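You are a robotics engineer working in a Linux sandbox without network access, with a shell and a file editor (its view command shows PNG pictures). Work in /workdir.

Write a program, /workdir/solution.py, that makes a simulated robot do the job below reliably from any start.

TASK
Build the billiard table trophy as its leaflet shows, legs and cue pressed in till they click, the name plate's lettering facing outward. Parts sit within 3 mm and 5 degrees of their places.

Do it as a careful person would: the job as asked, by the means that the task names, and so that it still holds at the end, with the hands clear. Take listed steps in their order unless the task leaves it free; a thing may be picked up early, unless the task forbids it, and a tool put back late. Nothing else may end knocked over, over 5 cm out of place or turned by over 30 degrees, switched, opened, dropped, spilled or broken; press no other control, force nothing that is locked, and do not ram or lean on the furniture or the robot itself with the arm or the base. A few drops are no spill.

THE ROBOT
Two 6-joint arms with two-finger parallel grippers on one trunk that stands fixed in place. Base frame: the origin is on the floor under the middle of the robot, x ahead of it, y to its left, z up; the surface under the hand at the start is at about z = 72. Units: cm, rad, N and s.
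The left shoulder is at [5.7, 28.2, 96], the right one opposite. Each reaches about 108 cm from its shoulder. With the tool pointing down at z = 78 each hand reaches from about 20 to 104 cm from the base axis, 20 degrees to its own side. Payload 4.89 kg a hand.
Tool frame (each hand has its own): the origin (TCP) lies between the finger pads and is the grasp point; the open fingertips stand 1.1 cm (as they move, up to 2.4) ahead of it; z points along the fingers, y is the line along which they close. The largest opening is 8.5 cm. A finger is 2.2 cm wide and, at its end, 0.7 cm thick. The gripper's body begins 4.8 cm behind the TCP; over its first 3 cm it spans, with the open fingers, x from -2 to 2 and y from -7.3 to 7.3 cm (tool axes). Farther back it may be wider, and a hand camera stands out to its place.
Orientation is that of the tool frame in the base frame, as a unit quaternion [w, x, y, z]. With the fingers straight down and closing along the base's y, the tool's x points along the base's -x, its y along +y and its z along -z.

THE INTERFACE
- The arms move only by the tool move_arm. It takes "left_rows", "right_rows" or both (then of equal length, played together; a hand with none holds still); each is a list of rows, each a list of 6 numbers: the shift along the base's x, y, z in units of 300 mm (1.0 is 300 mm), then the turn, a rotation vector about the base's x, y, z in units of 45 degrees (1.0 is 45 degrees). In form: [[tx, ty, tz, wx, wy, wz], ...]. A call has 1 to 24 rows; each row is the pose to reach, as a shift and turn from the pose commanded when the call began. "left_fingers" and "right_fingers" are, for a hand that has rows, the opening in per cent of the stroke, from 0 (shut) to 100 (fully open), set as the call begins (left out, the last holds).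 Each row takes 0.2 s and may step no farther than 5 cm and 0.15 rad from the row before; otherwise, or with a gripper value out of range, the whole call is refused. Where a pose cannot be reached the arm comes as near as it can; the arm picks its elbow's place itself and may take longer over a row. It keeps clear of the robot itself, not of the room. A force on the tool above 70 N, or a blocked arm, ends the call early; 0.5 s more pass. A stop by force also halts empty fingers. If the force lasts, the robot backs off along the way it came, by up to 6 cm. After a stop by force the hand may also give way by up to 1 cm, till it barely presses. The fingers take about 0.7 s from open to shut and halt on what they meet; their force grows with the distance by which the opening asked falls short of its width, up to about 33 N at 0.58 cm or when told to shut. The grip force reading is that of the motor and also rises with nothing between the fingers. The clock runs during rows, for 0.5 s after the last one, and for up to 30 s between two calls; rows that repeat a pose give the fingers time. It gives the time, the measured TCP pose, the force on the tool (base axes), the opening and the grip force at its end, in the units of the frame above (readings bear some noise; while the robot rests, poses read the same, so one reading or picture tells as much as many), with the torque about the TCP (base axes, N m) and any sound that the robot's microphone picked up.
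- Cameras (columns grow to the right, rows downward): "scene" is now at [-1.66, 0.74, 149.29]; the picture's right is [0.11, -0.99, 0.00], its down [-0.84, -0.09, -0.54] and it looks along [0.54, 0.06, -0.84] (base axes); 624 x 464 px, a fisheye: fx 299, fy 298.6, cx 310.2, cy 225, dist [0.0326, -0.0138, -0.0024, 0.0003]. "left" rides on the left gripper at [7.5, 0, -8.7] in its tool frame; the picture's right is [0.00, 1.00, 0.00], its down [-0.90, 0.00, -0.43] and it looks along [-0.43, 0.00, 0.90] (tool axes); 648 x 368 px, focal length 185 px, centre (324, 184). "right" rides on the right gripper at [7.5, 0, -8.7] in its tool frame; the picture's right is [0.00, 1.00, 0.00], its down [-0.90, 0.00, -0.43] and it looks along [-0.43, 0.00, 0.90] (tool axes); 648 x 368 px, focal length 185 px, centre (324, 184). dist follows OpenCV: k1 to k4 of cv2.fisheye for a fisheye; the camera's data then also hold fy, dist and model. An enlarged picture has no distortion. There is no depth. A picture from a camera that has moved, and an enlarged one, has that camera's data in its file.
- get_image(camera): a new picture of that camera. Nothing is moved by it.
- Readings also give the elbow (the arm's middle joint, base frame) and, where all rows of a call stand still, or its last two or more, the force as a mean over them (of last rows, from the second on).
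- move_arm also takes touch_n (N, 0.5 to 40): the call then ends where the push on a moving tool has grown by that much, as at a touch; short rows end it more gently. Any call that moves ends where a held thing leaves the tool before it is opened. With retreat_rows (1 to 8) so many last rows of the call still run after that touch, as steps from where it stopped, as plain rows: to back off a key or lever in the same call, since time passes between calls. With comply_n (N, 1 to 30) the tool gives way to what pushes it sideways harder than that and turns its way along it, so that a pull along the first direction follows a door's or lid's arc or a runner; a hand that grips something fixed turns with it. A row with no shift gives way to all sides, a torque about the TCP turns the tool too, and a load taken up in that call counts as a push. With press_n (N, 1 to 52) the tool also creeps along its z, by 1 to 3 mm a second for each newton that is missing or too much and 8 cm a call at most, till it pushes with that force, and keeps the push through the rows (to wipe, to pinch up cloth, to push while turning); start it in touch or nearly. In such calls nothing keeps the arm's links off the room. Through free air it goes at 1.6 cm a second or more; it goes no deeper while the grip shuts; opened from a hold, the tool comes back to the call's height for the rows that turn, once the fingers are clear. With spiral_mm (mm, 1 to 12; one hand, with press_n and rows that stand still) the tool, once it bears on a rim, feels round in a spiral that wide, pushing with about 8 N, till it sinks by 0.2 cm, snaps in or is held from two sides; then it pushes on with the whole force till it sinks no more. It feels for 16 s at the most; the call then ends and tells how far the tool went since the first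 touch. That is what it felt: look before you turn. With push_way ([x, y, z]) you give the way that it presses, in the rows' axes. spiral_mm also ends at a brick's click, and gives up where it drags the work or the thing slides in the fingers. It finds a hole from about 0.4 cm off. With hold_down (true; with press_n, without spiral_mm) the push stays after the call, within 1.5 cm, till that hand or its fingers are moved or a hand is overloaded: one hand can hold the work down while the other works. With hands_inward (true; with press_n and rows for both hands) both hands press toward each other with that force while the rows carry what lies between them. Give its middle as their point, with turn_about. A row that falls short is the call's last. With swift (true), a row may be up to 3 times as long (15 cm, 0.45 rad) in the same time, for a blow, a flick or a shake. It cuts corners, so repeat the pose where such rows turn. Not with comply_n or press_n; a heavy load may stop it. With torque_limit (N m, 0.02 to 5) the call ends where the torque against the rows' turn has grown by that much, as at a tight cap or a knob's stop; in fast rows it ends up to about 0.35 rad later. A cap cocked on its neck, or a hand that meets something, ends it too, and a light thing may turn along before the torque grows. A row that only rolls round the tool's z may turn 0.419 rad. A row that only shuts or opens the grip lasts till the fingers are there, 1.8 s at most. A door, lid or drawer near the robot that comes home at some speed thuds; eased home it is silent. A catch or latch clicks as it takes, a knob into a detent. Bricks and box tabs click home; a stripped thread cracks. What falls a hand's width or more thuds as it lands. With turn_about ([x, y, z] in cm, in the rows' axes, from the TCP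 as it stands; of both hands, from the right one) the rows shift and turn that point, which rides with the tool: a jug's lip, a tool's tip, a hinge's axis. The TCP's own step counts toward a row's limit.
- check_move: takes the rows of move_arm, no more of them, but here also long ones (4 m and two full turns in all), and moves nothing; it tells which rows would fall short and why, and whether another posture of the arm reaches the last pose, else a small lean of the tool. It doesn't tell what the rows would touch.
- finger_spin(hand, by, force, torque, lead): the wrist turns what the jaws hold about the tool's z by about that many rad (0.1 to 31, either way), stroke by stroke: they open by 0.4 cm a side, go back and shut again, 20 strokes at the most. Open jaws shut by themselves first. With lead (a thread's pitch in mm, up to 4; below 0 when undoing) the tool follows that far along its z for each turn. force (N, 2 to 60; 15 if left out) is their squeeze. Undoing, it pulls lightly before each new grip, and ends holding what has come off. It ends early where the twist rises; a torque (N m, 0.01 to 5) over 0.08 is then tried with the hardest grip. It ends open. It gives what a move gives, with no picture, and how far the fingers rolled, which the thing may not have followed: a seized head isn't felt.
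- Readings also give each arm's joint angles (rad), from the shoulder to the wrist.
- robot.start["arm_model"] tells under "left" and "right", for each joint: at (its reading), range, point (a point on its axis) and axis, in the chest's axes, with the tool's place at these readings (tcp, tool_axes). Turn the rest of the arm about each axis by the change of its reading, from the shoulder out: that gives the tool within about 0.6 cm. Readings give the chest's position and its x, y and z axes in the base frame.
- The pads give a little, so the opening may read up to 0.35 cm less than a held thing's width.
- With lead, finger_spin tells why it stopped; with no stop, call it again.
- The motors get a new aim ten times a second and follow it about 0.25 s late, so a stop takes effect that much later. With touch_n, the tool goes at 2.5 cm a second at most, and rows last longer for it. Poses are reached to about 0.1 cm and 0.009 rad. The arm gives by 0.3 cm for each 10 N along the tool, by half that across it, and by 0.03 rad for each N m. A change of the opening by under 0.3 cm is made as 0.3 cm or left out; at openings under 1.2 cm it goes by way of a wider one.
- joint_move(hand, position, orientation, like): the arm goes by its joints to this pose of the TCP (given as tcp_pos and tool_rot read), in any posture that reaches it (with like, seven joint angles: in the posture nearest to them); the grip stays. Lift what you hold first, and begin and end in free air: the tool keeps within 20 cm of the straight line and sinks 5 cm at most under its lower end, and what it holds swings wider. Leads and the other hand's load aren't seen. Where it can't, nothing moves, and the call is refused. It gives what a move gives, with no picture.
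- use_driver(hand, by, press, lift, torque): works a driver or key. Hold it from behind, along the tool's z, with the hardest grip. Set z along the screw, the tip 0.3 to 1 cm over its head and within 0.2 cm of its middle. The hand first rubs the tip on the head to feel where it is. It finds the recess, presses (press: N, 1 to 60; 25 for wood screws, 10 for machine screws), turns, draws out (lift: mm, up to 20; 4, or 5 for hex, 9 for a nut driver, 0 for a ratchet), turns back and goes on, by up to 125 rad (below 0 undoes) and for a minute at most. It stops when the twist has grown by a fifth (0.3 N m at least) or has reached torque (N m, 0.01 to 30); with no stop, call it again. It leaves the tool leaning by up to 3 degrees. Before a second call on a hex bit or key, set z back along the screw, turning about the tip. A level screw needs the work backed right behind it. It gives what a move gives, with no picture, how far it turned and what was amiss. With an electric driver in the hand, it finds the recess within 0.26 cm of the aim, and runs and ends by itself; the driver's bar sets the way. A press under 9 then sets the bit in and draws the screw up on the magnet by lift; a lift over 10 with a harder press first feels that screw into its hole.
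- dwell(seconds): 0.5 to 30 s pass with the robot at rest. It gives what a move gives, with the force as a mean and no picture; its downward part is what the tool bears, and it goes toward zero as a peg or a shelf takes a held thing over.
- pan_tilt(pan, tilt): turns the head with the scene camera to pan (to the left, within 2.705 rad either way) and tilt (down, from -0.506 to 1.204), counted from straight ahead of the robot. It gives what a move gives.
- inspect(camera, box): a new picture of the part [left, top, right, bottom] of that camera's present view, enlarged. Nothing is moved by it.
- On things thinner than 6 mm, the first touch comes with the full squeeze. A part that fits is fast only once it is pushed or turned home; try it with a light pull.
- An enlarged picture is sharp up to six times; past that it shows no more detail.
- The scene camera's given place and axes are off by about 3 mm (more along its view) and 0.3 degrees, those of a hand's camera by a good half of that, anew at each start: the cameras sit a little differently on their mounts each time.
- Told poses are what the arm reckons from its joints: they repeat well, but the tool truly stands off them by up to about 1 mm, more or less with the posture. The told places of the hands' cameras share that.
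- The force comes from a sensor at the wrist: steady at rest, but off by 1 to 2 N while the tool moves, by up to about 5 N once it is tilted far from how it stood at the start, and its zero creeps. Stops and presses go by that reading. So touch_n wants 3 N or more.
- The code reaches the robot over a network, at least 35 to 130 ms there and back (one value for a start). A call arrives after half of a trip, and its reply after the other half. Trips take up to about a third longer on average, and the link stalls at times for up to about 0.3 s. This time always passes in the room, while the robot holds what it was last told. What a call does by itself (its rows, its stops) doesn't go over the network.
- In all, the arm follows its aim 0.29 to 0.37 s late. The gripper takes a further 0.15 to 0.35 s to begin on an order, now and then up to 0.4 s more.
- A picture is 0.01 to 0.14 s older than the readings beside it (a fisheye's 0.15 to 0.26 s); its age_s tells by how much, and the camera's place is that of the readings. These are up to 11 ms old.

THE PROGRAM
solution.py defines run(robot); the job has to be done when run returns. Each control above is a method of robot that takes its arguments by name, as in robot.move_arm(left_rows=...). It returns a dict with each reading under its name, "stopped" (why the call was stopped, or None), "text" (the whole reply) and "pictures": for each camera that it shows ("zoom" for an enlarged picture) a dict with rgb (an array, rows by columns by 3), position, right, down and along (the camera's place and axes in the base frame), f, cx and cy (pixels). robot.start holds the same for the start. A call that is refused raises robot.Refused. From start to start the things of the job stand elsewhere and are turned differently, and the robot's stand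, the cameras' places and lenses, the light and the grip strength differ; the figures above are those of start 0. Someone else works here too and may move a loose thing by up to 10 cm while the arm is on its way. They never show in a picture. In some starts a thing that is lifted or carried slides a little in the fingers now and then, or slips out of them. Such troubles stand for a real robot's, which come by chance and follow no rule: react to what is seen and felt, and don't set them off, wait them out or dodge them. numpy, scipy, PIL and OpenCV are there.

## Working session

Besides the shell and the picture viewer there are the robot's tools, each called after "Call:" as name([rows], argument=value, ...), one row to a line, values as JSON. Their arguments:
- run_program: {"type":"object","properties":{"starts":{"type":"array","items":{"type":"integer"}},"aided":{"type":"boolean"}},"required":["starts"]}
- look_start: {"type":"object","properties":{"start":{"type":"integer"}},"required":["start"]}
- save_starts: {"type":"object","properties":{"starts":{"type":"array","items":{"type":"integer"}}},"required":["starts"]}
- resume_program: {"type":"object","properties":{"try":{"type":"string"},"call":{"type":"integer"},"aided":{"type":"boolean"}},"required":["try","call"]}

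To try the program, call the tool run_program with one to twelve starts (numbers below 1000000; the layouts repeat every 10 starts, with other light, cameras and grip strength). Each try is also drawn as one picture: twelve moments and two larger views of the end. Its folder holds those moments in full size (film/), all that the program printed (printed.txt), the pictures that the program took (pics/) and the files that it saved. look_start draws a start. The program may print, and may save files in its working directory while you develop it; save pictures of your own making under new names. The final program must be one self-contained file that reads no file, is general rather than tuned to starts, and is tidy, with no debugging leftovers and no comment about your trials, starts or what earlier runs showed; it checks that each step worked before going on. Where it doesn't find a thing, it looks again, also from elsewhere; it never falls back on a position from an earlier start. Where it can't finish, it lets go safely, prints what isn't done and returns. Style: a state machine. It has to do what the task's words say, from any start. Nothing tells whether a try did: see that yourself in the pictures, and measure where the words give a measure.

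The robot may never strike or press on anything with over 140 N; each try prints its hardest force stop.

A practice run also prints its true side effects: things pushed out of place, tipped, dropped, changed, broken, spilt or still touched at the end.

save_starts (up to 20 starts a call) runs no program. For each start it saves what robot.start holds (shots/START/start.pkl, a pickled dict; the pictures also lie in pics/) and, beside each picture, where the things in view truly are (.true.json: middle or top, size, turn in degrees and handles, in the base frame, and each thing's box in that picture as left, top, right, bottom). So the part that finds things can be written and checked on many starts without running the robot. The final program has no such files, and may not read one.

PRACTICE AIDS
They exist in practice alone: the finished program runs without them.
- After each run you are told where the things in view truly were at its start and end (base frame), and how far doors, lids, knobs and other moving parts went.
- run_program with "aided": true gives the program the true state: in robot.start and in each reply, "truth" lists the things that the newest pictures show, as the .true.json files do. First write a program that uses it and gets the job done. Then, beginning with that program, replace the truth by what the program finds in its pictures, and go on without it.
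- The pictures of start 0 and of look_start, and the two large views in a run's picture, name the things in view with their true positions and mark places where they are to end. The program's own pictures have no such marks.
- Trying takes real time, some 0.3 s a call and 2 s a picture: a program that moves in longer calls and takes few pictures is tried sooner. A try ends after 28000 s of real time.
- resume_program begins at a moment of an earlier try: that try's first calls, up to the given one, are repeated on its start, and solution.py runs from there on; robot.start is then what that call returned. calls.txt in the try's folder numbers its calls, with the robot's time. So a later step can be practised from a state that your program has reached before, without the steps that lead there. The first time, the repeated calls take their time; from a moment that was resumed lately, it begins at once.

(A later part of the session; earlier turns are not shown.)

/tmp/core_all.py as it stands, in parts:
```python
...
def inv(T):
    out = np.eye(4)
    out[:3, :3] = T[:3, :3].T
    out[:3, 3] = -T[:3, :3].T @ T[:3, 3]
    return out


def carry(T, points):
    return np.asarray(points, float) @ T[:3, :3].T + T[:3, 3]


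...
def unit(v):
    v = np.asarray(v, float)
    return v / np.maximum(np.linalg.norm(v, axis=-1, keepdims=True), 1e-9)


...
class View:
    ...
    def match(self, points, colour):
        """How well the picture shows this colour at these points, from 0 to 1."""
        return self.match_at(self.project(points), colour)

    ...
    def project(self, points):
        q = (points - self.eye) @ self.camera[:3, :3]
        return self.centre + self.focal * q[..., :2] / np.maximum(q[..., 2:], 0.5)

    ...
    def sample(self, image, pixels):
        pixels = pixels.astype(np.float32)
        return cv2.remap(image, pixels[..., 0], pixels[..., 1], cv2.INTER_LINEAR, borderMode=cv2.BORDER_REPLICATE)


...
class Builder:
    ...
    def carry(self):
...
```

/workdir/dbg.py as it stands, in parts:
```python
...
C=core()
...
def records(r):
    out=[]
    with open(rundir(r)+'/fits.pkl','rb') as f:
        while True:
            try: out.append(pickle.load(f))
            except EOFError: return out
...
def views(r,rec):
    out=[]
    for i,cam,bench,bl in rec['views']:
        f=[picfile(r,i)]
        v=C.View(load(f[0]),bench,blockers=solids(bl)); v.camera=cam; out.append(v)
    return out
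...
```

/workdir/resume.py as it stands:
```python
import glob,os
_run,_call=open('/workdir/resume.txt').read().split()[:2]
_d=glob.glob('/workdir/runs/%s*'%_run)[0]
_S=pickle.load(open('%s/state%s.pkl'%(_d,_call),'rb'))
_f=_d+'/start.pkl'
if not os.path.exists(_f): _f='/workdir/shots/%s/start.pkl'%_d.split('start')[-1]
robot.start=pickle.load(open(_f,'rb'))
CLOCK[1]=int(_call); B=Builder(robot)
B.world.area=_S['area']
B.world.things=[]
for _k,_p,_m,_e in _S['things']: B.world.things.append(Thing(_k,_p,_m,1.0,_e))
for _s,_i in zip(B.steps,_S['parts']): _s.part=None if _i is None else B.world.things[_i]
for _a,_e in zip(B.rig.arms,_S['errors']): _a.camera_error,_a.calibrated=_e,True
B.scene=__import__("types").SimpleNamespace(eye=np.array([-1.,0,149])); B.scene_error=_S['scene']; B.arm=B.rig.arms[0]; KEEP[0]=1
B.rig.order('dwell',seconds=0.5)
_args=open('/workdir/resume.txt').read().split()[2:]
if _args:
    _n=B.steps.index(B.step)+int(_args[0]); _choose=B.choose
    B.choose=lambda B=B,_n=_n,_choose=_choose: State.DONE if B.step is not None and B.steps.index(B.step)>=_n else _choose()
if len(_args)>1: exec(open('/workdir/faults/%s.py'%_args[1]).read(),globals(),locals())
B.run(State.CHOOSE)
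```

```bash
cd /workdir; sed -n 1,330p src/i_build.py
```

```text
# ---------------------------------------------------------------------------- the job

class State(Enum):
    SURVEY = auto()         # find the things with the head's camera
    CALIBRATE = auto()      # measure how the hands' cameras sit
    CHOOSE = auto()         # plan the next part's grip, or clear the way for it
    SEARCH = auto()         # look for a missing part with a hand's camera
    APPROACH = auto()       # measure the part from close by
    NUDGE = auto()          # push a hemmed-in part to where it can be gripped
    GRASP = auto()
    TURN_OVER = auto()      # pass a toppled bar to the other hand, a quarter turn further
    CARRY = auto()
    ALIGN = auto()          # measure the held part against the work
    INSERT = auto()
    RELEASE = auto()
    PRESS = auto()
    CHECK = auto()          # measure the part in its place
    SET_ASIDE = auto()      # lay the held part on a spare place
    RECOVER = auto()        # after a slip or a knock
    REVIEW = auto()         # look over the whole trophy
    DONE = auto()


HEAD_AIM = (0.08, 0.82)
SURVEY_TILES = [(90, 60, 470, 440)] + [(u, v, u + 124, v + 124) for v in (240, 128) for u in (126, 354, 240)]
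MOST_FAILURES, MOST_STATES = 18, 200        # for one part
GRIP_STORIES = [
    # how far a held part may have moved along and about the tool's axes, and how much that is favoured
    ([0.05, 0.1, 0.05, 0.015, 0.008, 0.015], 1.15),
    ([0.5, 0.1, 0.5, 0.015, 0.01, 0.015], 1.07),
    ([0.7, 0.1, 0.7, 0.03, 0.15, 0.03], 1.0),
]
LEANING_BACK = [(deg(-14), 0, 0), (deg(-166), 0, 0)]        # a plate let go so comes to lie with its lettering up
TRIES = [(0, 0), (0, 0), (1, 0), (-1, 0), (2, 0), (-2, 0), (0, 1), (0, -1), (3, 0), (-3, 0)]


class Builder:
    """The state machine: each state is a method that does its work and names the next state."""

    def __init__(self, robot):
        self.rig, self.world, self.steps = Rig(robot), World(), leaflet_steps()
        self.scene_error = np.eye(4)
        self.scene = self.arm = self.part = self.pick = self.place = None
        self.spots = []                     # where to look for a missing part
        self.vantages = []                  # from where it has been looked for
        self.aside = False                  # the part is taken only to get it out of the way
        self.tries = 0

    def run(self, state=State.SURVEY):
        while state is not State.DONE and (self.step or self.steps[-1]).states < MOST_STATES:
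            (self.step or self.steps[-1]).states += 1
            note('==', state.name, self.step.name if self.step and state is State.CHOOSE else '')  # DBG
            if state is State.CHOOSE and self.plinth.exact: pickle.dump(dict(area=self.world.area, things=[(t.kind, t.pose, t.merit, t.exact) for t in self.world.things], parts=[self.world.things.index(s.part) if s.part else None for s in self.steps], errors=[a.camera_error for a in self.rig.arms], scene=self.scene_error, bench=self.rig.bench, views=[a.first_view.bench for a in self.rig.arms]), open('state%d.pkl' % CLOCK[1], 'wb'))  # DBG
            try:
                state = getattr(self, state.name.lower())()
            except (Interrupted, self.rig.robot.Refused) as trouble:
                state = self.failed(trouble, State.RECOVER)
        self.finish()

    # ---- what is known

    @property
    def step(self):
        return next((step for step in self.steps if step.part is None), None)

    @property
    def plinth(self):
        return self.world.named('plinth')[0]

    @property
    def work(self):
        return self.world.named('plinth') + [step.part for step in self.steps if step.part]

    @property
    def goal(self):
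        return self.plinth.pose @ self.step.seat

    @property
    def fallen(self):
        """The kinds that may have been dropped or knocked over."""
        return {self.part.kind, (self.step or self.part).kind} if self.part else ()

    def loose(self, *kinds):
        kinds = kinds or {step.kind for step in self.steps}
        return [thing for thing in self.world.named(*kinds) if thing not in self.work]

    def failed(self, why, state):
        """Counts a failure, and names the state that deals with it, or the way out after too many."""
        step = self.step or self.steps[-1]
        print(f'{step.name}: {why}')
        note('!!', why)  # DBG
        step.failures += 1
        if step.failures <= MOST_FAILURES:
            return state
        loaded = self.arm is not None and self.arm.loaded and self.arm.holding
        return State.SET_ASIDE if loaded and step.failures <= MOST_FAILURES + 2 else State.DONE

    def missed(self, thing, why):
        """Strikes out a thing that is not where it should be, and has it searched for round there."""
        self.world.things.remove(thing)
        self.spots = [thing.middle]
        return self.failed(why, State.SEARCH)

    # ---- measuring

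    def move_work(self, T):
        if self.place:
            self.place.goal = T @ inv(self.plinth.pose) @ self.place.goal
        self.plinth.pose = T
        for step in self.steps:
            if step.part:
                step.part.pose = T @ step.seat

    def measure_work(self, views):
        shape = assembly(*[step for step in self.steps if step.part])
        guess = flat(*self.plinth.pose[:2, 3], BENCH_Z, yaw_of(self.plinth.pose))
        for slack in (0.3, 1.5):
            sigma = [slack, slack, 0.08, 0.003, 0.003, slack / 20]
            fit = fit_shape(shape, guess, views, sigma, solids_of(self.world.but(*self.work)))
            note('  work q', fit.quality, 'moved', (inv(self.plinth.pose) @ fit.pose))  # DBG
            if fit.quality > 0.6:
                self.move_work(fit.pose)
                return True
        return False

    def measure_loose(self, thing, views, tilted=True):
        """Measures a thing from close by: as lying where it was found or, if that fits badly, as raised or tilted."""
        others, swing = self.world.but(thing), 1.2 / thing.shape.size
        fits = [judged(thing.kind, thing.pose, views, [slack, slack, 0.06, 0.004, 0.004, slack * swing], others) for slack in (0.15, 0.5)]
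        found = max(fits, key=lambda fit: fit.merit)
        if thing.kind in BALLS:
            found.pose = ball_at_rest(found, views[0].eye, self.world.obstacles(thing))
        elif tilted:
            free = judged(thing.kind, found.pose, views, [0.4, 0.4, 0.35, 0.06, 0.06, 0.5 * swing], others)
            note('  near', thing.kind, found.pose, 'merit', found.merit, 'moved', found.middle - thing.middle, 'free', free.merit, free.middle - found.middle)  # DBG
            propped = solids_of(others).clearance(Shape.rows(free.points, [0])) < 0.4
            found = free if free.merit > (1.1 if propped else 1.4) * found.merit else found
        if thing.kind in BALLS: note('  near', thing.kind, found.pose, 'merit', found.merit, 'moved', found.middle - thing.middle)  # DBG
        if found.merit > 0.35:
            thing.pose, thing.exact = found.pose, True
        return found.merit > 0.35

    def still_there(self, arm):
        """Whether the part between the open fingers lies as it did when the grip was planned."""
        part = self.part
        view = arm.look(part.points, 1.5)
        found = judged(part.kind, part.pose, [view], [0.2, 0.2, 0.1, 0.02, 0.02, 0.02], self.world.but(part))
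        note('  there', found.merit, found.seen, found.middle - part.middle)  # DBG
        return found.seen < 0.25 or (found.merit > 0.3 and np.linalg.norm(found.middle - part.middle) < 0.5)

    def measure_held(self, swung=True):
        """Brings the held part's pose in the hand up to date; gives the view if it showed the part.

        With swung, a part that fits badly is also sought as turned far round between the pads.
        """
        arm, part, others = self.arm, self.part, self.world.but(self.part)
        part.pose = arm.pose @ self.pick.held
        frame = arm.pose @ pose((0, 0, tip_ahead(arm.width) - 0.6))
        view = arm.look(part.points, 1.5)
        fits = [judged(part.kind, part.pose, [view], sigma, others, frame) for sigma, _ in GRIP_STORIES]
        found = fits[np.argmax([fit.merit * favour for fit, (_, favour) in zip(fits, GRIP_STORIES)])]
        note('  held', fits.index(found), np.array([f.merit for f in fits]), inv(frame) @ found.pose @ inv(part.pose) @ frame)  # DBG
        if found.merit < 0.55 and swung:
            wide = arm.look(part.points, 4.5)
            swings = [0] if part.kind in BALLS else deg(np.arange(-56, 57, 14))
            guesses = [frame @ pose(turn=(0, swing, 0)) @ inv(frame) @ part.pose for swing in swings]
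            fits = [judged(part.kind, guess, [wide], [0.8, 0.15, 0.8, 0.07, 0.1, 0.07], others, frame) for guess in guesses]
            best = max(fits, key=lambda fit: fit.merit * (not overlaps(fit, others)) * (1 - 0.2 * gap_between(fit.pose, part.pose)[1]))
            note('  wide', np.array([f.merit for f in fits]), inv(frame) @ best.pose @ inv(part.pose) @ frame)  # DBG
            if best.merit > 1.2 * found.merit and change_between(best.pose, found.pose) > 0.5:
                view = arm.look(best.points, 1.5)
                found = judged(part.kind, best.pose, [view], [0.3, 0.1, 0.3, 0.03, 0.05, 0.03], others, frame)
                note('  held again', found.merit, inv(frame) @ found.pose @ inv(part.pose) @ frame)  # DBG
        if found.merit < 0.35:
            arm.grip()
            return None
        part.pose, self.pick.held = found.pose, inv(arm.pose) @ found.pose
        return view

    def gauge(self, swung=True):
        """Measures the held part and, from the same place, the work."""
        view = self.measure_held(swung)
        return view is not None and self.measure_work([self.arm.look(np.vstack([self.part.points, self.plinth.points]), 0.5), view])

    # ---- ways through the air

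    def travel(self, arm, goal, width=None):
        """Takes the hand to the goal, the other one having made room."""
        if not arm.other.loaded and gap_between(arm.other.pose, arm.other.parked)[0] > 2:
            self.follow(arm.other, arm.other.parked)
        self.follow(arm, goal, width)

    def follow(self, arm, goal, width=None):
        points = carry(self.pick.held, self.part.shape.points[::3]) if arm.loaded else np.zeros((0, 3))
        widths = [arm.width] if width is None else frange(arm.width, width, 3.0)
        hand = [hand_points(opening) for opening in set(np.round(widths, 1))]
        load = np.vstack(hand + [np.column_stack([points, 0.12 * np.linalg.norm(points, axis=1)])])
        obstacles = self.world.obstacles(self.part if arm.loaded else None) + arm.other.bulk
        corners, lack = route(arm, arm.pose, goal, load, obstacles)
        if lack > 0.5: note('  route', len(corners), 'top', max(c[2, 3] for c in corners), 'lack', lack, goal)  # DBG
        poses = arm.through(corners, 3.5 if not arm.loaded else 1.5 if self.part.kind in BALLS else 2.5)
        for tight, rows in groupby(poses, lambda T: room_for(arm, T, load, obstacles)[0] < 0.6):
            arm.go(list(rows), width, **({'touch_n': 8.0} if tight else {}))

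    def lookout(self, arm, tool, width):
        """The tool's pose, raised till the hand is well clear."""
        obstacles = self.world.obstacles()
        for height in range(25):
            T = within_reach(arm, raised(tool, height))
            if obstacles.clearance(hand_balls(arm, T, width)) > 1.2:
                break
        return T

    def overlook(self, arm, spot, height, spin=0, tilt=0):
        """A pose of the open hand in which its camera looks down on the spot."""
        yaw = deg(spin) - arm.posture(oriented(spot, 0)).spin
        return self.lookout(arm, oriented(spot, yaw) @ pose(turn=(0, deg(tilt), 0)) @ pose((-2, 0, -height)), STROKE)

    def view_from_above(self, arm, *where):
        self.travel(arm, self.overlook(arm, *where), STROKE)

    def vantage(self, spot, area):
        """The arm and pose that show the most of the area, above all of what no camera has had in sight."""
        points, obstacles = bench_grid(area, 2.0).reshape(-1, 3) + Z, self.world.obstacles().near(spot, 40)
        weight = (obstacles.distances(points).min(0) > 0.5) * (1 + 4.0 * obstacles.hide(points, self.scene.eye))
        weight *= np.exp(-np.linalg.norm(points - spot, axis=1) / 10)
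        for arm, tool in self.vantages:
            weight[arm.in_sight(tool, points, obstacles)] *= 0.3
        options = []
        for arm, spin, tilt in product(self.rig.arms, (0, -70, 70, -140, 140), (0, 25)):
            tool = self.overlook(arm, spot, 14, spin, tilt)
            share = weight @ arm.in_sight(tool, points, obstacles) / (weight.sum() + 1e-9)
            far = 0.01 * np.linalg.norm(carry(tool, CAMERA) - spot) + 0.003 * abs(spot[1] - arm.shoulder[1])
            options.append((share - far - 0.0004 * abs(spin) - 0.002 * tilt - (not arm.posture(tool).reached), arm, tool))
        return max(options, key=lambda option: option[0])[1:]

    def take(self, pick):
        """Goes in to the part and closes the fingers on it; where that fails, backs off again and tells why."""
        arm = pick.arm
        self.travel(arm, pick.backed(4.5), pick.opening)
        if not arm.feel(pick.backed(1.5), step=0.4):
            arm.settle(pick.backed(1.5))
            arm.feel(pick.tool)
        there = gap_between(arm.pose, pick.tool)[0] < 0.3
        moved = there and not self.still_there(arm)
        if there and not moved:
            arm.grip(0)
            note('  down', inv(pick.tool) @ arm.pose, 'width', arm.width, pick.width, arm.reading('grasp_force'), arm.reading('ft_force'))  # DBG
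            if arm.holding and abs(arm.width - pick.width) < 0.3:
                pick.held = shifted(pick.held, -(inv(pick.tool) @ arm.pose)[:3, 3] * [1, 0, 1])
                self.arm, self.pick, arm.loaded, arm.misses = arm, pick, True, []
                return None
            arm.grip(pick.opening)
        note('  short', inv(pick.tool) @ arm.pose)  # DBG
        arm.move(pick.backed(2), pick.backed(4.5), step=1.0)
        arm.misses.append(pick.tool)
        return 'it has been moved' if moved else 'no grip'

    def let_go(self):
        """Opens the fingers just enough, and draws them up clear of the part."""
        arm, part = self.arm, self.part
        arm.loaded = part.exact = False
        arm.grip(released(arm.width))
        arm.move(raised(arm.pose, max(4.5, part.points[:, 2].max() - arm.pose[2, 3] + 3.5)), step=0.6)

    # ---- planning

    def cheapest(self, parts, goals, arms=None, *left_out):
        """The best pick of any of the parts, for the goals or, with none given, for a spare place."""
        best = None
        for part in parts:
            if not covered(part, self.world.but(part, *self.work, *left_out)):
                best = best_pick(arms or self.rig.arms, part, goals or self.spare_places(part),
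                                 self.world.obstacles(part, *left_out), best.cost if best else np.inf) or best
        return best

    def clearing(self, parts):
        """A pick that frees one of the parts or its place: of a loose thing in the way, or of the part itself."""
        for count, part in product((1, 2, 4), parts):
            points = np.vstack([part.points, Thing(part.kind, self.goal).points])
            others = [other for other in self.loose() if other is not part and other.kind not in ('cue', 'plate')]
            others = sorted(others, key=lambda other: other.solids.distances(points).min())[:4]
            for group in [[other] for other in others] if count == 1 else [others[:count]]:
                pick = self.cheapest([part], None if part.toppled else [self.goal], None, *group) and self.cheapest(group, None)
                if pick:
                    return pick
        return self.cheapest(parts, None) or next(filter(None, map(self.nudging, parts)), None)

    def nudging(self, part, arms=None):
        return None if part.kind in BALLS else best_nudge(arms or self.rig.arms, part, self.world.obstacles(part), self.world.area)

    def spare_places(self, thing):
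        """Poses in which the thing can wait: a ball in a hole of the holder, all else on a free part of the bench."""
        others = solids_of(self.world.but(thing, *self.world.named('holder')))
        seats = [holder.pose @ seat for holder in self.world.named('holder') for seat in IN_HOLDER[BALLS[0]]]
        seats = [seat for seat in seats if thing.kind in BALLS and others.distances(seat[None, :3, 3]).min() > 2.5]
        places = bench_grid([self.world.area[0] + 12, (80, 45)], 4.0).reshape(-1, 3)
        room = solids_of(self.world.but(thing)).distances(places + Z).min(0)
        fitness = np.minimum(room, thing.shape.size + 7) - 0.04 * np.linalg.norm(places - thing.middle, axis=1)
        turns = ROLLS if thing.kind in BARS else LEANING_BACK if thing.kind == 'plate' else LIES.get(thing.kind, [UPRIGHT])
        rests = [resting(thing.kind, turn) for turn in turns]
        return seats or [flat(*places[fitness.argmax()], yaw) @ rest for rest in rests for yaw in np.arange(8) * deg(45)]

    def aim(self, height):
        """The tool's pose that has the part so far above its place, or beside it after a failed try."""
        tool = self.place.tool(self.pick.held, height)
        across = unit(tool[:3, 1] * [1, 1, 0])
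        return shifted(tool, self.step.play * np.dot(TRIES[self.tries], [np.cross(Z, across), across]))

    def height_left(self):
        """How far the held part is above where it is let go."""
        return self.step.misfit(self.arm.pose @ self.pick.held, self.place.goal)[:, 2].max() - self.place.drop

    # ---- the states

    def survey(self):
        for arm in self.rig.arms:
            if self.world.things:
                self.follow(arm, arm.parked)
            else:
                arm.move(raised(arm.pose, arm.parked[2, 3] - arm.pose[2, 3]), arm.parked)
        self.rig.order('pan_tilt', pan=HEAD_AIM[0], tilt=HEAD_AIM[1])
        self.rig.order('dwell', seconds=0.5)
        tiles = [self.rig.enlarged('scene', box) for box in SURVEY_TILES]
        self.scene = View(merged(tiles, 1400), self.rig.bench, self.scene_error)
        if not self.world.things:
            self.world.area = bench_area(self.scene)
        self.world.forget_moved(self.scene, self.world.but(*self.work))
        known = list(self.world.things)  # DBG
        doubtful = self.world.discover(self.scene, self.world.area, fallen=self.fallen)
```

```bash
cd /workdir; sed -n 331,650p src/i_build.py
```

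```text
        note('  ', ' '.join('%s(%.0f %.0f %.0f)%.0f' % (t.kind[:2] + t.kind[-1], *t.middle, 100 * t.merit) for t in self.world.but(*known)))  # DBG
        KEEP[0] = 1  # DBG
        self.spots = [thing.middle for thing in doubtful if self.step and thing.kind == self.step.kind][:4]
        self.spots += self.world.sweep(self.scene.eye)
        if not self.world.named('plinth'):
            return self.failed('the plinth is not to be seen', State.SURVEY)
        return State.CHOOSE if all(arm.calibrated for arm in self.rig.arms) else State.CALIBRATE

    def calibrate(self):
        before = self.plinth.middle
        for arm in self.rig.arms:
            views, fits = [], []
            for height, spin, tilt in ((13, -110, 0), (11, 0, 0), (9, 0, -25), (13, 110, 0)):
                self.view_from_above(arm, self.plinth.middle, height, spin, tilt)
                view = arm.look(self.plinth.points)
                fit = fit_shape(SHAPES['plinth'], self.plinth.pose, [view], [0.6, 0.6, 0.3, 0.006, 0.006, 0.02],
                                solids_of(self.world.but(self.plinth)))
                if fit.quality > 0.4:
                    views.append(view)
                    fits.append(fit)
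            if len(fits) < 3 or max(gap_between(fit.pose, fits[-1].pose)[0] for fit in fits) > 1.2:
                self.world.things.remove(self.plinth)
                return self.failed('the plinth has moved', State.SURVEY)
            arm.camera_error, self.plinth.pose = camera_error(views, fits)
            arm.calibrated = self.plinth.exact = True
            note('  camera', arm.name, arm.camera_error, self.plinth.pose, np.array([f.quality for f in fits]))  # DBG
        shift = pose((self.plinth.middle - before) * [1, 1, 0])
        self.scene_error = inv(self.scene.told) @ shift @ self.scene.camera
        for thing in self.world.but(self.plinth):
            thing.pose = shift @ thing.pose
        return State.CHOOSE

    def choose(self):
        if self.step is None:
            return State.REVIEW
        if self.step.failures > MOST_FAILURES:
            return State.DONE
        parts = self.loose(self.step.kind)
        parts = [part for part in parts if support_level(part, [self.plinth]) > BENCH_Z] or parts
        if not parts:
            return State.SEARCH if self.spots else self.failed('not found', State.SURVEY)
        toppled = [part for part in parts if part.toppled]
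        pick = self.cheapest([part for part in parts if part not in toppled], [self.goal])
        self.pick, self.aside = pick or self.cheapest(toppled, None) or self.clearing(parts), pick is None
        if self.pick is None and not all(part.hemmed for part in parts):
            for part in parts:
                part.hemmed = True
            return State.CHOOSE
        if self.pick is None:
            self.spots, self.world.things = [part.middle for part in parts], self.world.but(*parts)
            return self.failed('no free grip', State.SEARCH)
        self.arm, self.part, self.place = self.pick.arm, self.pick.thing, None
        note('  pick', self.arm.name, self.part.kind, self.pick.tool, 'cost', self.pick.cost)  # DBG
        return self.failed(f'the {self.part.kind} has to be moved first', State.APPROACH) if self.aside else State.APPROACH

    def search(self):
        step, spot = self.step, self.spots.pop(0) * [1, 1, 0] + BENCH_Z * Z
        area = spot[:2] + [[-13], [13]]
        self.arm, tool = self.vantage(spot, area)
        self.vantages.append((self.arm, tool))
        note('  vantage', spot, self.arm.name, tool)  # DBG
        self.travel(self.arm, tool, STROKE)
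        view = self.arm.look(bench_grid(area, 13).reshape(-1, 3), tiles=3)
        KEEP[0] = 0  # DBG
        seated = judged(step.kind, self.goal, [view], [0.3, 0.3, 0.5, 0.05, 0.05, 0.03], self.world.things)
        if seated.merit > 0.45 and not overlaps(seated, self.world.but(*self.work)):
            KEEP[0] = 1  # DBG
            self.world.things.append(seated)
            self.part, self.tries = seated, 0
            return State.CHECK
        wanted = {step.kind for step in self.steps if step.part is None}
        alike = next(group for group in STOCK if step.kind in group)
        self.world.forget_moved(view, self.loose(*wanted, *alike))
        self.world.discover(view, area, wanted, self.fallen)
        KEEP[0] = 1  # DBG
        return State.CHOOSE

    def approach(self):
        pick, arm, part = self.pick, self.arm, self.part
        if pick.stroke is None:
            self.travel(arm, self.lookout(arm, pick.backed(6), pick.opening), pick.opening)
        if pick.stroke is not None or arm.in_sight(arm.pose, part.points[::8], self.world.obstacles(part)).mean() < 0.4:
            self.view_from_above(arm, part.middle, 10)
        views = [arm.look(part.points, 1.5), arm.look(part.points, 8)]
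        if not self.measure_loose(part, views[:1]):
            self.world.refuted.append(part)
            return self.missed(part, 'not where it was')
        if part.kind == 'plate':
            part.pose = read_plate(views[0], part.pose)
        for other in self.world.but(part, *self.work):
            if other.solids.distances(part.points).min() < (3 if other.exact else 6) and other.shape.size < 16:
                self.measure_loose(other, views, tilted=False)
        self.aside = self.aside or part.toppled
        self.pick = self.cheapest([part], None if self.aside else [self.goal], [arm])
        if self.pick is None and pick.stroke is not None:
            self.pick = self.nudging(part, [arm])
        if self.pick is None:
            return self.failed('no free grip from here', State.CHOOSE)
        note('  pick', self.pick.tool, 'cost', self.pick.cost, 'open', self.pick.opening, self.pick.stroke)  # DBG
        return State.GRASP if self.pick.stroke is None else State.NUDGE

    def nudge(self):
        pick, arm, part = self.pick, self.arm, self.part
        self.travel(arm, pick.backed(5), 0)
        arm.settle(pick.backed(5))
        if not arm.feel(pick.tool):
            arm.feel(shifted(pick.tool, pick.stroke), 10, 0.3)
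            note('  nudge force', arm.reading('ft_force'))  # DBG
        gone = (arm.pose[:3, 3] - pick.tool[:3, 3]) * [1, 1, 0]
        note('  nudged', gone, arm.pose[2, 3] - pick.tool[2, 3], arm.reading('ft_force'))  # DBG
        clear = shifted(arm.pose, -0.4 * gone / max(np.linalg.norm(gone), 0.4))
        arm.move(clear, raised(clear, 5), step=0.6)
        self.world.things.remove(part)
        self.spots = [part.middle + gone]
        return State.SEARCH

    def grasp(self):
        trouble = self.take(self.pick)
        if trouble:
            return self.failed(trouble, State.APPROACH)
        self.spots, self.vantages, self.tries, self.step.home = [], [], 0, False
        self.arm.move(raised(self.arm.pose, 2.7), step=0.5)
        if self.part.toppled and self.part.kind in BARS:
            return State.TURN_OVER
        return State.SET_ASIDE if self.aside else State.CARRY

    def turn_over(self):
        giver, part, given = self.arm, self.part, self.pick
        self.measure_held()
        plan = best_handover(giver, part, given.held, self.world.obstacles(part))
        if plan is None:
            return self.failed('cannot be passed on as it is held', State.SET_ASIDE)
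        held_out, pick = plan
        note('  handover', held_out, pick.tool, pick.cost)  # DBG
        self.travel(giver, held_out)
        self.measure_held()
        pick.tool, given.tool = part.pose @ inv(pick.held), giver.pose
        trouble = self.take(pick)
        if trouble:
            return self.failed(trouble, State.SET_ASIDE)
        giver.loaded = False
        giver.grip(released(giver.width))
        giver.move(given.backed(5), step=0.6)
        self.follow(giver, giver.parked)
        self.aside = part.kind != self.step.kind or abs(pick.held[1, 2]) > 0.7
        return State.SET_ASIDE if self.aside else State.CARRY

    def carry(self):
        pick, arm, part = self.pick, self.arm, self.part
        for _ in range(4):
            part.pose = arm.pose @ pick.held
            if hidden_share(part.points[::8], carry(arm.pose, CAMERA), self.world.obstacles(part)) > 0.4:
                arm.move(within_reach(arm, raised(arm.pose, 2)), step=0.7)
        if self.measure_held() is None:
            return self.failed('not to be made out in the hand', State.SET_ASIDE)
        self.place = best_place(arm, part.kind, pick.held, arm.width, [self.goal], self.world.obstacles(part))
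        if self.place is None:
            return self.failed('cannot be put in as it is held', State.SET_ASIDE)
        note('  place', self.place.tool(pick.held), 'drop', self.place.drop, 'cost', self.place.cost)  # DBG
        self.travel(arm, self.place.tool(pick.held, self.step.entry + 2.5))
        return State.ALIGN

    def align(self):
        arm, height = self.arm, self.step.entry + 0.5
        for _ in range(3):
            before = self.aim(height)
            if not self.gauge():
                return self.failed('not to be made out over the work', State.SET_ASIDE)
            if change_between(self.place.held, self.pick.held) > 1.2:
                return self.failed('it has slid in the fingers', State.CARRY)
            target = self.aim(height)
            arm.move(raised(target, max(0, arm.pose[2, 3] - target[2, 3])), step=0.5)
            if not arm.feel(target, step=0.4):
                arm.settle(target)
            note('  aligned', self.step.misfit(arm.pose @ self.pick.held, self.place.goal).ravel())  # DBG
            if change_between(before, target) < 0.4:
                break
        return State.INSERT

    def insert(self):
        arm, step = self.arm, self.step
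        wanted = 0.45 if step.kind in TURNED else 0.15
        for force in (4.0, 9.0):
            arm.feel(self.aim(self.place.drop or -0.25), force)
            note('  insert', force, 'left', self.height_left(), step.misfit(arm.pose @ self.pick.held, self.place.goal).ravel(), arm.reading('ft_force'))  # DBG
            if self.height_left() < wanted:
                break
        self.gauge(swung=False)
        note('  gauged', step.misfit(arm.pose @ self.pick.held, self.place.goal).ravel())  # DBG
        if self.height_left() < wanted + 0.1:
            if step.kind == 'cue':
                step.home = arm.push(52)
            return State.RELEASE
        arm.move(raised(arm.pose, max(0.8, step.entry + 0.8 - self.height_left())), step=0.3)
        self.tries += 1
        return State.ALIGN if self.tries < len(TRIES) else self.failed('does not go in', State.SET_ASIDE)

    def release(self):
        self.part.pose, self.tries = self.place.goal, 0
        self.let_go()
        return State.CHECK

    def press(self):
        arm, step, part = self.arm, self.step, self.part
        if part.kind == 'leg':
            width, point = 1.2, LEG_SHOULDER * Z
        elif part.kind == 'cue':
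            width, point = 2.0, (part.shape.high[2] - 4.8 - tip_ahead(2.0)) * Z
        else:
            mark = step.marks[step.misfit(part.pose, self.goal)[:, 2].argmax()]
            width, point = 0.0, (0.7 * mark[0], 0.7 * mark[1], BEAM_TOP if part.kind == 'beam' else part.shape.high[2])
        spot, obstacles = carry(part.pose, point) + tip_ahead(width) * Z, self.world.obstacles(part)
        tools = [oriented(spot, yaw) for yaw in np.arange(12) * deg(30)]
        tool = max(tools, key=lambda T: obstacles.clearance(hand_balls(arm, T, width)) - 0.2 * abs(arm.posture(T).spin))
        above = raised(tool, part.points[:, 2].max() + tip_ahead(width) + 1.5 - tool[2, 3])
        self.travel(arm, above, width)
        arm.settle(above)
        arm.feel(raised(tool, -0.5))
        if abs(arm.pose[2, 3] - tool[2, 3]) < 0.6:
            snapped = arm.push(52 if part.kind in TURNED else 14)
            felt = arm.pose[2, 3] - tip_ahead(width) - carry(self.goal, point)[2]
            step.home = snapped if part.kind in TURNED else felt < 0.2
            note('  pressed', snapped, 'felt', felt)  # DBG
        arm.move(above, step=1.0)
        self.tries += 1
        return State.CHECK

    def check(self):
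        step, part, arm = self.step, self.part, self.arm
        arm.move(self.lookout(arm, raised(arm.pose, 1.5), STROKE), width=STROKE)
        for slack in (1, 2.5):
            views = [arm.look(part.points, 1.5), arm.look(np.vstack([part.points, self.plinth.points]), 0.5)]
            self.measure_work(views)
            sigma = slack * np.array([0.2, 0.2, 0.04 if part.kind in BALLS else 0.25, 0.03, 0.03, 0.02])
            found = judged(part.kind, self.goal, views[:1], sigma, self.world.but(part))
            note('  placed', inv(self.goal) @ found.pose, 'merit', found.merit, step.misfit(found.pose, self.goal).ravel())  # DBG
            if found.merit > 0.35 or slack > 1:
                break
            self.view_from_above(arm, found.middle, 7, 0, -20)
        if found.merit < 0.3:
            return self.missed(part, 'not in its place')
        part.pose, part.exact = read_plate(views[0], found.pose) if part.kind == 'plate' else found.pose, True
        misfit = step.misfit(part.pose, self.goal)
        beside, high = np.linalg.norm(misfit[:, :2], axis=1).max(), misfit[:, 2].max()
        if step.home if part.kind in TURNED else beside < 0.3 and high < (0.35 if step.home else 0.2):
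            part.pose, step.part = self.goal, part
            return State.CHOOSE
        if beside < 0.4 and high < step.entry and self.tries < 3 and part.kind not in BALLS:
            return State.PRESS
        return self.failed('sits badly', State.CHOOSE)

    def set_aside(self):
        arm, part, held = self.arm, self.part, self.pick.held
        goals = self.spare_places(part)
        place = best_place(arm, part.kind, held, arm.width, goals, self.world.obstacles(part))
        if place:
            tool = place.tool(held)
        else:
            tool = oriented(goals[0][:3, 3], yaw_and_tilt(arm.pose)[0])
            tool = raised(tool, BENCH_Z - Thing(part.kind, tool @ held).points[:, 2].min())
        self.travel(arm, raised(tool, 3))
        arm.feel(raised(tool, -1.0), step=0.3)
        part.pose = arm.pose @ held
        self.let_go()
        self.world.things.remove(part)
        self.spots = [part.middle]
        return State.SEARCH

    def recover(self):
        arm = self.rig.mover
        self.rig.order('dwell', seconds=1.0)
        dropped, arm.loaded = arm.loaded and not arm.holding, arm.loaded and arm.holding
        arm.feel(within_reach(arm, raised(arm.pose, 2.5)), 15, 0.5)
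        if dropped:
            self.part.pose = arm.pose @ self.pick.held
            state = self.missed(self.part, 'slipped out of the fingers')
            self.spots += [arm.last_hold[:3, 3]] * int(gap_between(arm.last_hold, arm.pose)[0] > 12)
            return state
        if self.arm is not None and self.arm.loaded:
            return State.SET_ASIDE if self.aside else State.CARRY
        return State.SURVEY

    def review(self):
        self.view_from_above(self.arm, self.plinth.middle + 8 * Z, 10, 0, -15)
        view = self.arm.look(np.vstack([thing.points for thing in self.work]), tiles=2)
        self.measure_work([view])
        for step in self.steps:
            part = step.part
            found = judged(part.kind, part.pose, [view], [0.1, 0.1, 0.1, 0.01, 0.01, 0.01], self.world.but(part))
            note('  review', step.name, found.merit, found.seen, step.misfit(found.pose, part.pose).ravel())  # DBG
            if found.seen > 0.5 and found.merit < 0.15:
                step.part = None
                return self.missed(part, 'no longer in its place')
        return State.DONE

    def finish(self):
        """Sets down what is still held, takes the hands clear and tells what is left undone."""
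        for arm in self.rig.arms:
            try:
                if arm.loaded:
                    arm.loaded = False
                    arm.feel(raised(arm.pose, BENCH_Z - arm.pose[2, 3]), step=0.4)
                    self.let_go()
                self.follow(arm, arm.parked)
            except (Interrupted, self.rig.robot.Refused) as trouble:
                print(f'The {arm.name} hand is not parked: {trouble}')
        missing = [step.name for step in self.steps if step.part is None]
        print('Not done: ' + ', '.join(missing) if missing else 'The trophy is built.')


def run(robot):
    if 'arm_model' not in robot.start or robot.start['time_s'] > 1: return exec(open('/workdir/resume.py').read(), globals(), locals())  # DBG
    pickle.dump(dict(robot.start), open('start.pkl', 'wb'))  # DBG
    Builder(robot).run()
```

```bash
cd /workdir; cat dbg.py st.py t27.py at.py; ls runs | tail -30
```

```text
"""dbg.py RUN out idx...   draws recorded fits;  dbg.py RUN list [from to]"""
import sys,pickle,os
from devlib import *
C=core()
def rundir(r): return glob.glob(f'/workdir/runs/{r}*')[0] if not os.path.isdir(r) else r
def records(r):
    out=[]
    with open(rundir(r)+'/fits.pkl','rb') as f:
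        while True:
            try: out.append(pickle.load(f))
            except EOFError: return out
def solids(d): return C.Solids(d['poses'],d['halves'],d['kinds'])
def picfile(r,call):
    d=rundir(r); ids=[int(l.split()[0]) for l in open(d+'/calls.txt') if l.split()[3]=='inspect']
    fs=sorted(glob.glob(d+'/pics/*_zoom.png'),key=lambda f:int(os.path.basename(f).split('_')[0]))
    return fs[ids.index(call)-len(ids)]
def views(r,rec):
    out=[]
    for i,cam,bench,bl in rec['views']:
        f=[picfile(r,i)]
        v=C.View(load(f[0]),bench,blockers=solids(bl)); v.camera=cam; out.append(v)
    return out
def shape(kind):
    if kind in C.SHAPES: return C.SHAPES[kind]
    s=C.Shape().add(C.SHAPES['plinth'],np.eye(4))
    for st in C.leaflet_steps()[:kind+1]:
        if st.kind not in C.BALLS: s.add(C.SHAPES[st.kind],st.seat)
    return s.done()
def survey(r,first=None):
    d=rundir(r); L=[l.split() for l in open(d+'/calls.txt')]
    k=[i for i,l in enumerate(L) if l[3]=='pan_tilt'][first or 0]
    ids=[]
    for l in L[k+2:]:
        if l[3]!='inspect': break
        ids.append(int(l[0]))
    return C.View(C.merged([load(picfile(r,i)) for i in ids],1400),C.bench_colour(load(d+'/pics/000_scene.png')['rgb']))
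if __name__=='__main__':
    r=sys.argv[1]; R=records(r)
    if sys.argv[2]=='list':
        a,b=map(int,sys.argv[3:5])
        print(' '.join(f"{i}:{x['call']}:{x['kind']}" for i,x in enumerate(R) if a<=x['call']<=b))
    else:
        ims=[]
        for a in sys.argv[2:]:
            call,kind,*k=a.split(':'); k=int(k[0]) if k else 0
            rec=[x for x in R if x['call']==int(call) and str(x['kind']).startswith(kind)][-1]
            v=views(r,rec)[k]; ims.append(overlay(C,v,[(shape(rec['kind']),rec['pose'],solids(rec['blockers']))],1))
        stack([ims[i:i+2] for i in range(0,len(ims),2)],'/tmp/m.png')
"""offline Builder from a dumped state"""
import pickle,glob,types
from devlib import *
C=core()
def builder(run,call):
    d=glob.glob(f'/workdir/runs/{run}*')[0]
    S=pickle.load(open(f'{d}/state{call}.pkl','rb'))
    robot=types.SimpleNamespace(start=pickle.load(open(sorted(glob.glob('/workdir/shots/*/start.pkl'))[0],'rb')))
    B=C.Builder(robot)
    B.world.area=S['area']; B.world.things=[C.Thing(k,p,m,1.0,e) for k,p,m,e in S['things']]
    for s,i in zip(B.steps,S['parts']): s.part=None if i is None else B.world.things[i]
    B.scene=types.SimpleNamespace(eye=np.array([-1.,0,149])); return B
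"""t27.py RUN statecall first_tile kind : discover on a recorded search view"""
import sys,time
from dbg import *
import st
C=st.C
def search_view(r,first,B,arm=None):
    tiles=[load(picfile(r,i)) for i in range(first,first+9)]
    S=pickle.load(open(sorted(glob.glob(rundir(r)+'/state*.pkl'))[-1],'rb'))
    k=arm if arm is not None else 0
    return C.View(C.merged(tiles,tiles[0]['f']),S['views'][k],S['errors'][k])
if __name__=='__main__':
    r,call,first,kind,arm=sys.argv[1],int(sys.argv[2]),int(sys.argv[3]),sys.argv[4],int(sys.argv[5])
    B=st.builder(r,call); v=search_view(r,first,B,arm); spot=np.array(list(map(float,sys.argv[6:8])))
    C.note=lambda *a: print(*[C.ps(x) if getattr(x,'shape',0)==(4,4) else x for x in a])
    t0=time.time(); B.world.discover(v,spot+[[-13],[13]],{kind},{kind}); print(time.time()-t0)
"""at.py RUN x y z radius [from to [max]] : crops round a point from all pictures that hold it -> /tmp/m.png"""
import sys,json
from dbg import *
from PIL import Image,ImageDraw
r=sys.argv[1]; P=np.array(list(map(float,sys.argv[2:5]))); rad=float(sys.argv[5])
a,b=map(int,sys.argv[6:8]) if len(sys.argv)>7 else (0,9999); most=int(sys.argv[8]) if len(sys.argv)>8 else 18
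d=rundir(r); ids=[int(l.split()[0]) for l in open(d+'/calls.txt') if l.split()[3]=='inspect']
fs=sorted(glob.glob(d+'/pics/*_zoom.png'),key=lambda f:int(os.path.basename(f).split('_')[0]))
out=[]
for i,f in zip(ids[::-1],fs[::-1]):
    if not a<=i<=b: continue
    p=load(f); q=np.array([p['right'],p['down'],p['along']])@(P-p['position'])
    if q[2]<2: continue
    u,v=p['cx']+p['f']*q[0]/q[2],p['cy']+p['f']*q[1]/q[2]; h,w=p['rgb'].shape[:2]
    if not(0<u<w and 0<v<h): continue
    s=p['f']*rad/q[2]
    im=Image.fromarray(p['rgb']).crop((int(u-s),int(v-s),int(u+s),int(v+s))).resize((200,200)); ImageDraw.Draw(im).text((3,3),str(i),fill=(0,255,0)); out.append(im)
out=out[::-1]; out=[out[k] for k in np.unique(np.linspace(0,len(out)-1,most).astype(int))]
M=Image.new('RGB',(1200,200*((len(out)+5)//6)))
for k,i in enumerate(out): M.paste(i,(k%6*200,k//6*200))
M.save('/tmp/m.png'); print(len(out))
015_start3
016_start0
016_start1
016_start2
016_start4
017_start5
017_start6
017_start7
017_start8
018_start5
018_start6
018_start7
018_start9
019_start7
020_start10
020_start13
020_start14
020_start15
020_start16
020_start17
020_start18
020_start19
021_start20
021_start21
021_start22
021_start23
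021_start24
021_start30
022_start21
023_start30
```

```bash
cd /workdir; cat > t29.py <<'E'
"""colours along the cue in recorded fits"""
from dbg import *
import cv2
rows=[]
for r in ['020_start15','020_start17','020_start19','020_start16','020_start18','021_start20','021_start22','021_start23','021_start30']:
    R=[x for x in records(r) if x['kind']=='cue']
    for rec in [R[0],R[-1]]:
        v=views(r,rec)[0]; T=rec['pose']
        zs=np.arange(-0.5,15,0.03); e=C.carry(C.inv(T),v.eye); e[2]=0; e=C.unit(e); side=np.cross(C.Z,e)
        P=zs[None,:,None]*C.Z+np.linspace(-1.2,1.2,40)[:,None,None]*side+0.3*e
        rows.append(v.sample(v.image,v.project(C.carry(T,P))))
        out=[]
        for z in (0.6,1.35,2.5,4,5.5,6.3,7.2,8.5,10,12,13.8):
            p=C.carry(T,[z*C.Z+0.35*e]); c=v.sample(v.image,v.project(p)[None])[0,0]/v.bench+0.04
            m=[v.match(p,k)[0] for k in range(9)]
            out.append('%s%d'%('bBWKSPRIG'[int(np.argmax(m))],9.9*m[C.WOOD if z<6.75 and z>1.5 else C.BRASS]))
        print(r,rec['call'],' '.join(out))
im=np.vstack(rows).astype(np.uint8)
cv2.imwrite('/tmp/m.png',cv2.resize(im[...,::-1],None,fx=1.5,fy=1.3))
E
PYTHONPATH=. python t29.py
```

```text
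Traceback (most recent call last):
  File "/workdir/t29.py", line 2, in <module>
    from dbg import *
  File "/workdir/dbg.py", line 3, in <module>
    from devlib import *
  File "/workdir/devlib.py", line 1, in <module>
    import json, glob, numpy as np, cv2
ModuleNotFoundError: No module named 'cv2'
```

View /tmp/m.png

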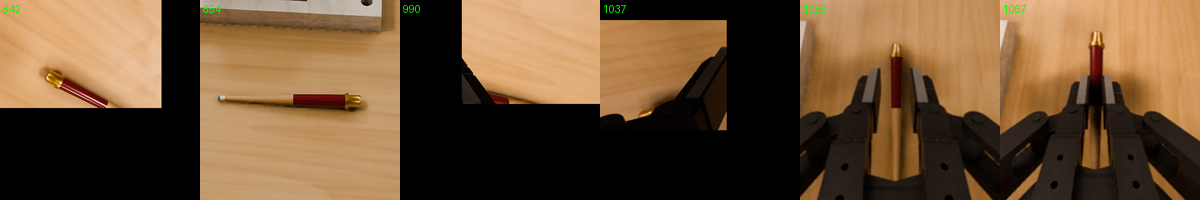

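```bash
cd /workdir; echo $PYTHONPATH; python t29.py
```

```text
020_start15 464 b0 b0 b0 b0 b0 b0 b0 b0 b0 b0 b0
020_start15 688 b0 b0 b0 b0 b0 b0 b0 b0 b0 b0 b0
020_start17 165 K4 K4 b0 b0 b0 b0 b0 b0 b0 b0 b0
020_start17 744 b0 b0 b0 b0 b0 b0 b0 b0 b0 b0 b0
020_start19 618 b1 W3 W9 W9 W9 P9 W9 S9 S9 S9 P7
020_start19 681 b0 b0 b0 b0 b0 b0 b0 b0 b0 b0 b0
020_start16 592 b5 W4 W9 W9 W9 W9 S9 W9 S9 S9 b6
020_start16 652 b0 b0 b0 b0 b0 b0 b0 b0 b0 b0 b0
020_start18 606 b6 W6 W9 W9 W9 P5 P7 P8 S9 S9 b3
020_start18 664 b0 b0 b0 b0 b0 b0 b0 b0 b0 b0 b0
021_start20 577 S9 W3 W9 W9 W9 W9 P9 P9 S9 W8 b5
021_start20 640 b0 b0 b0 b0 b0 b0 b0 b0 b0 b0 b0
021_start22 486 b0 b0 b0 b0 W9 b2 S9 b0 b0 b0 b0
021_start22 628 b0 b0 b0 b0 b0 b0 b0 b0 b0 b0 b0
021_start23 654 b1 W2 W9 W9 W9 W9 W8 S9 W9 S9 b3
021_start23 769 b0 b0 b0 b0 b0 b0 b0 b0 b0 b0 b0
021_start30 541 I0 W3 W9 W9 W9 S7 S9 S9 S9 S9 b2
021_start30 606 b0 b0 b0 b0 b0 b0 b0 b0 b0 b0 b0
```

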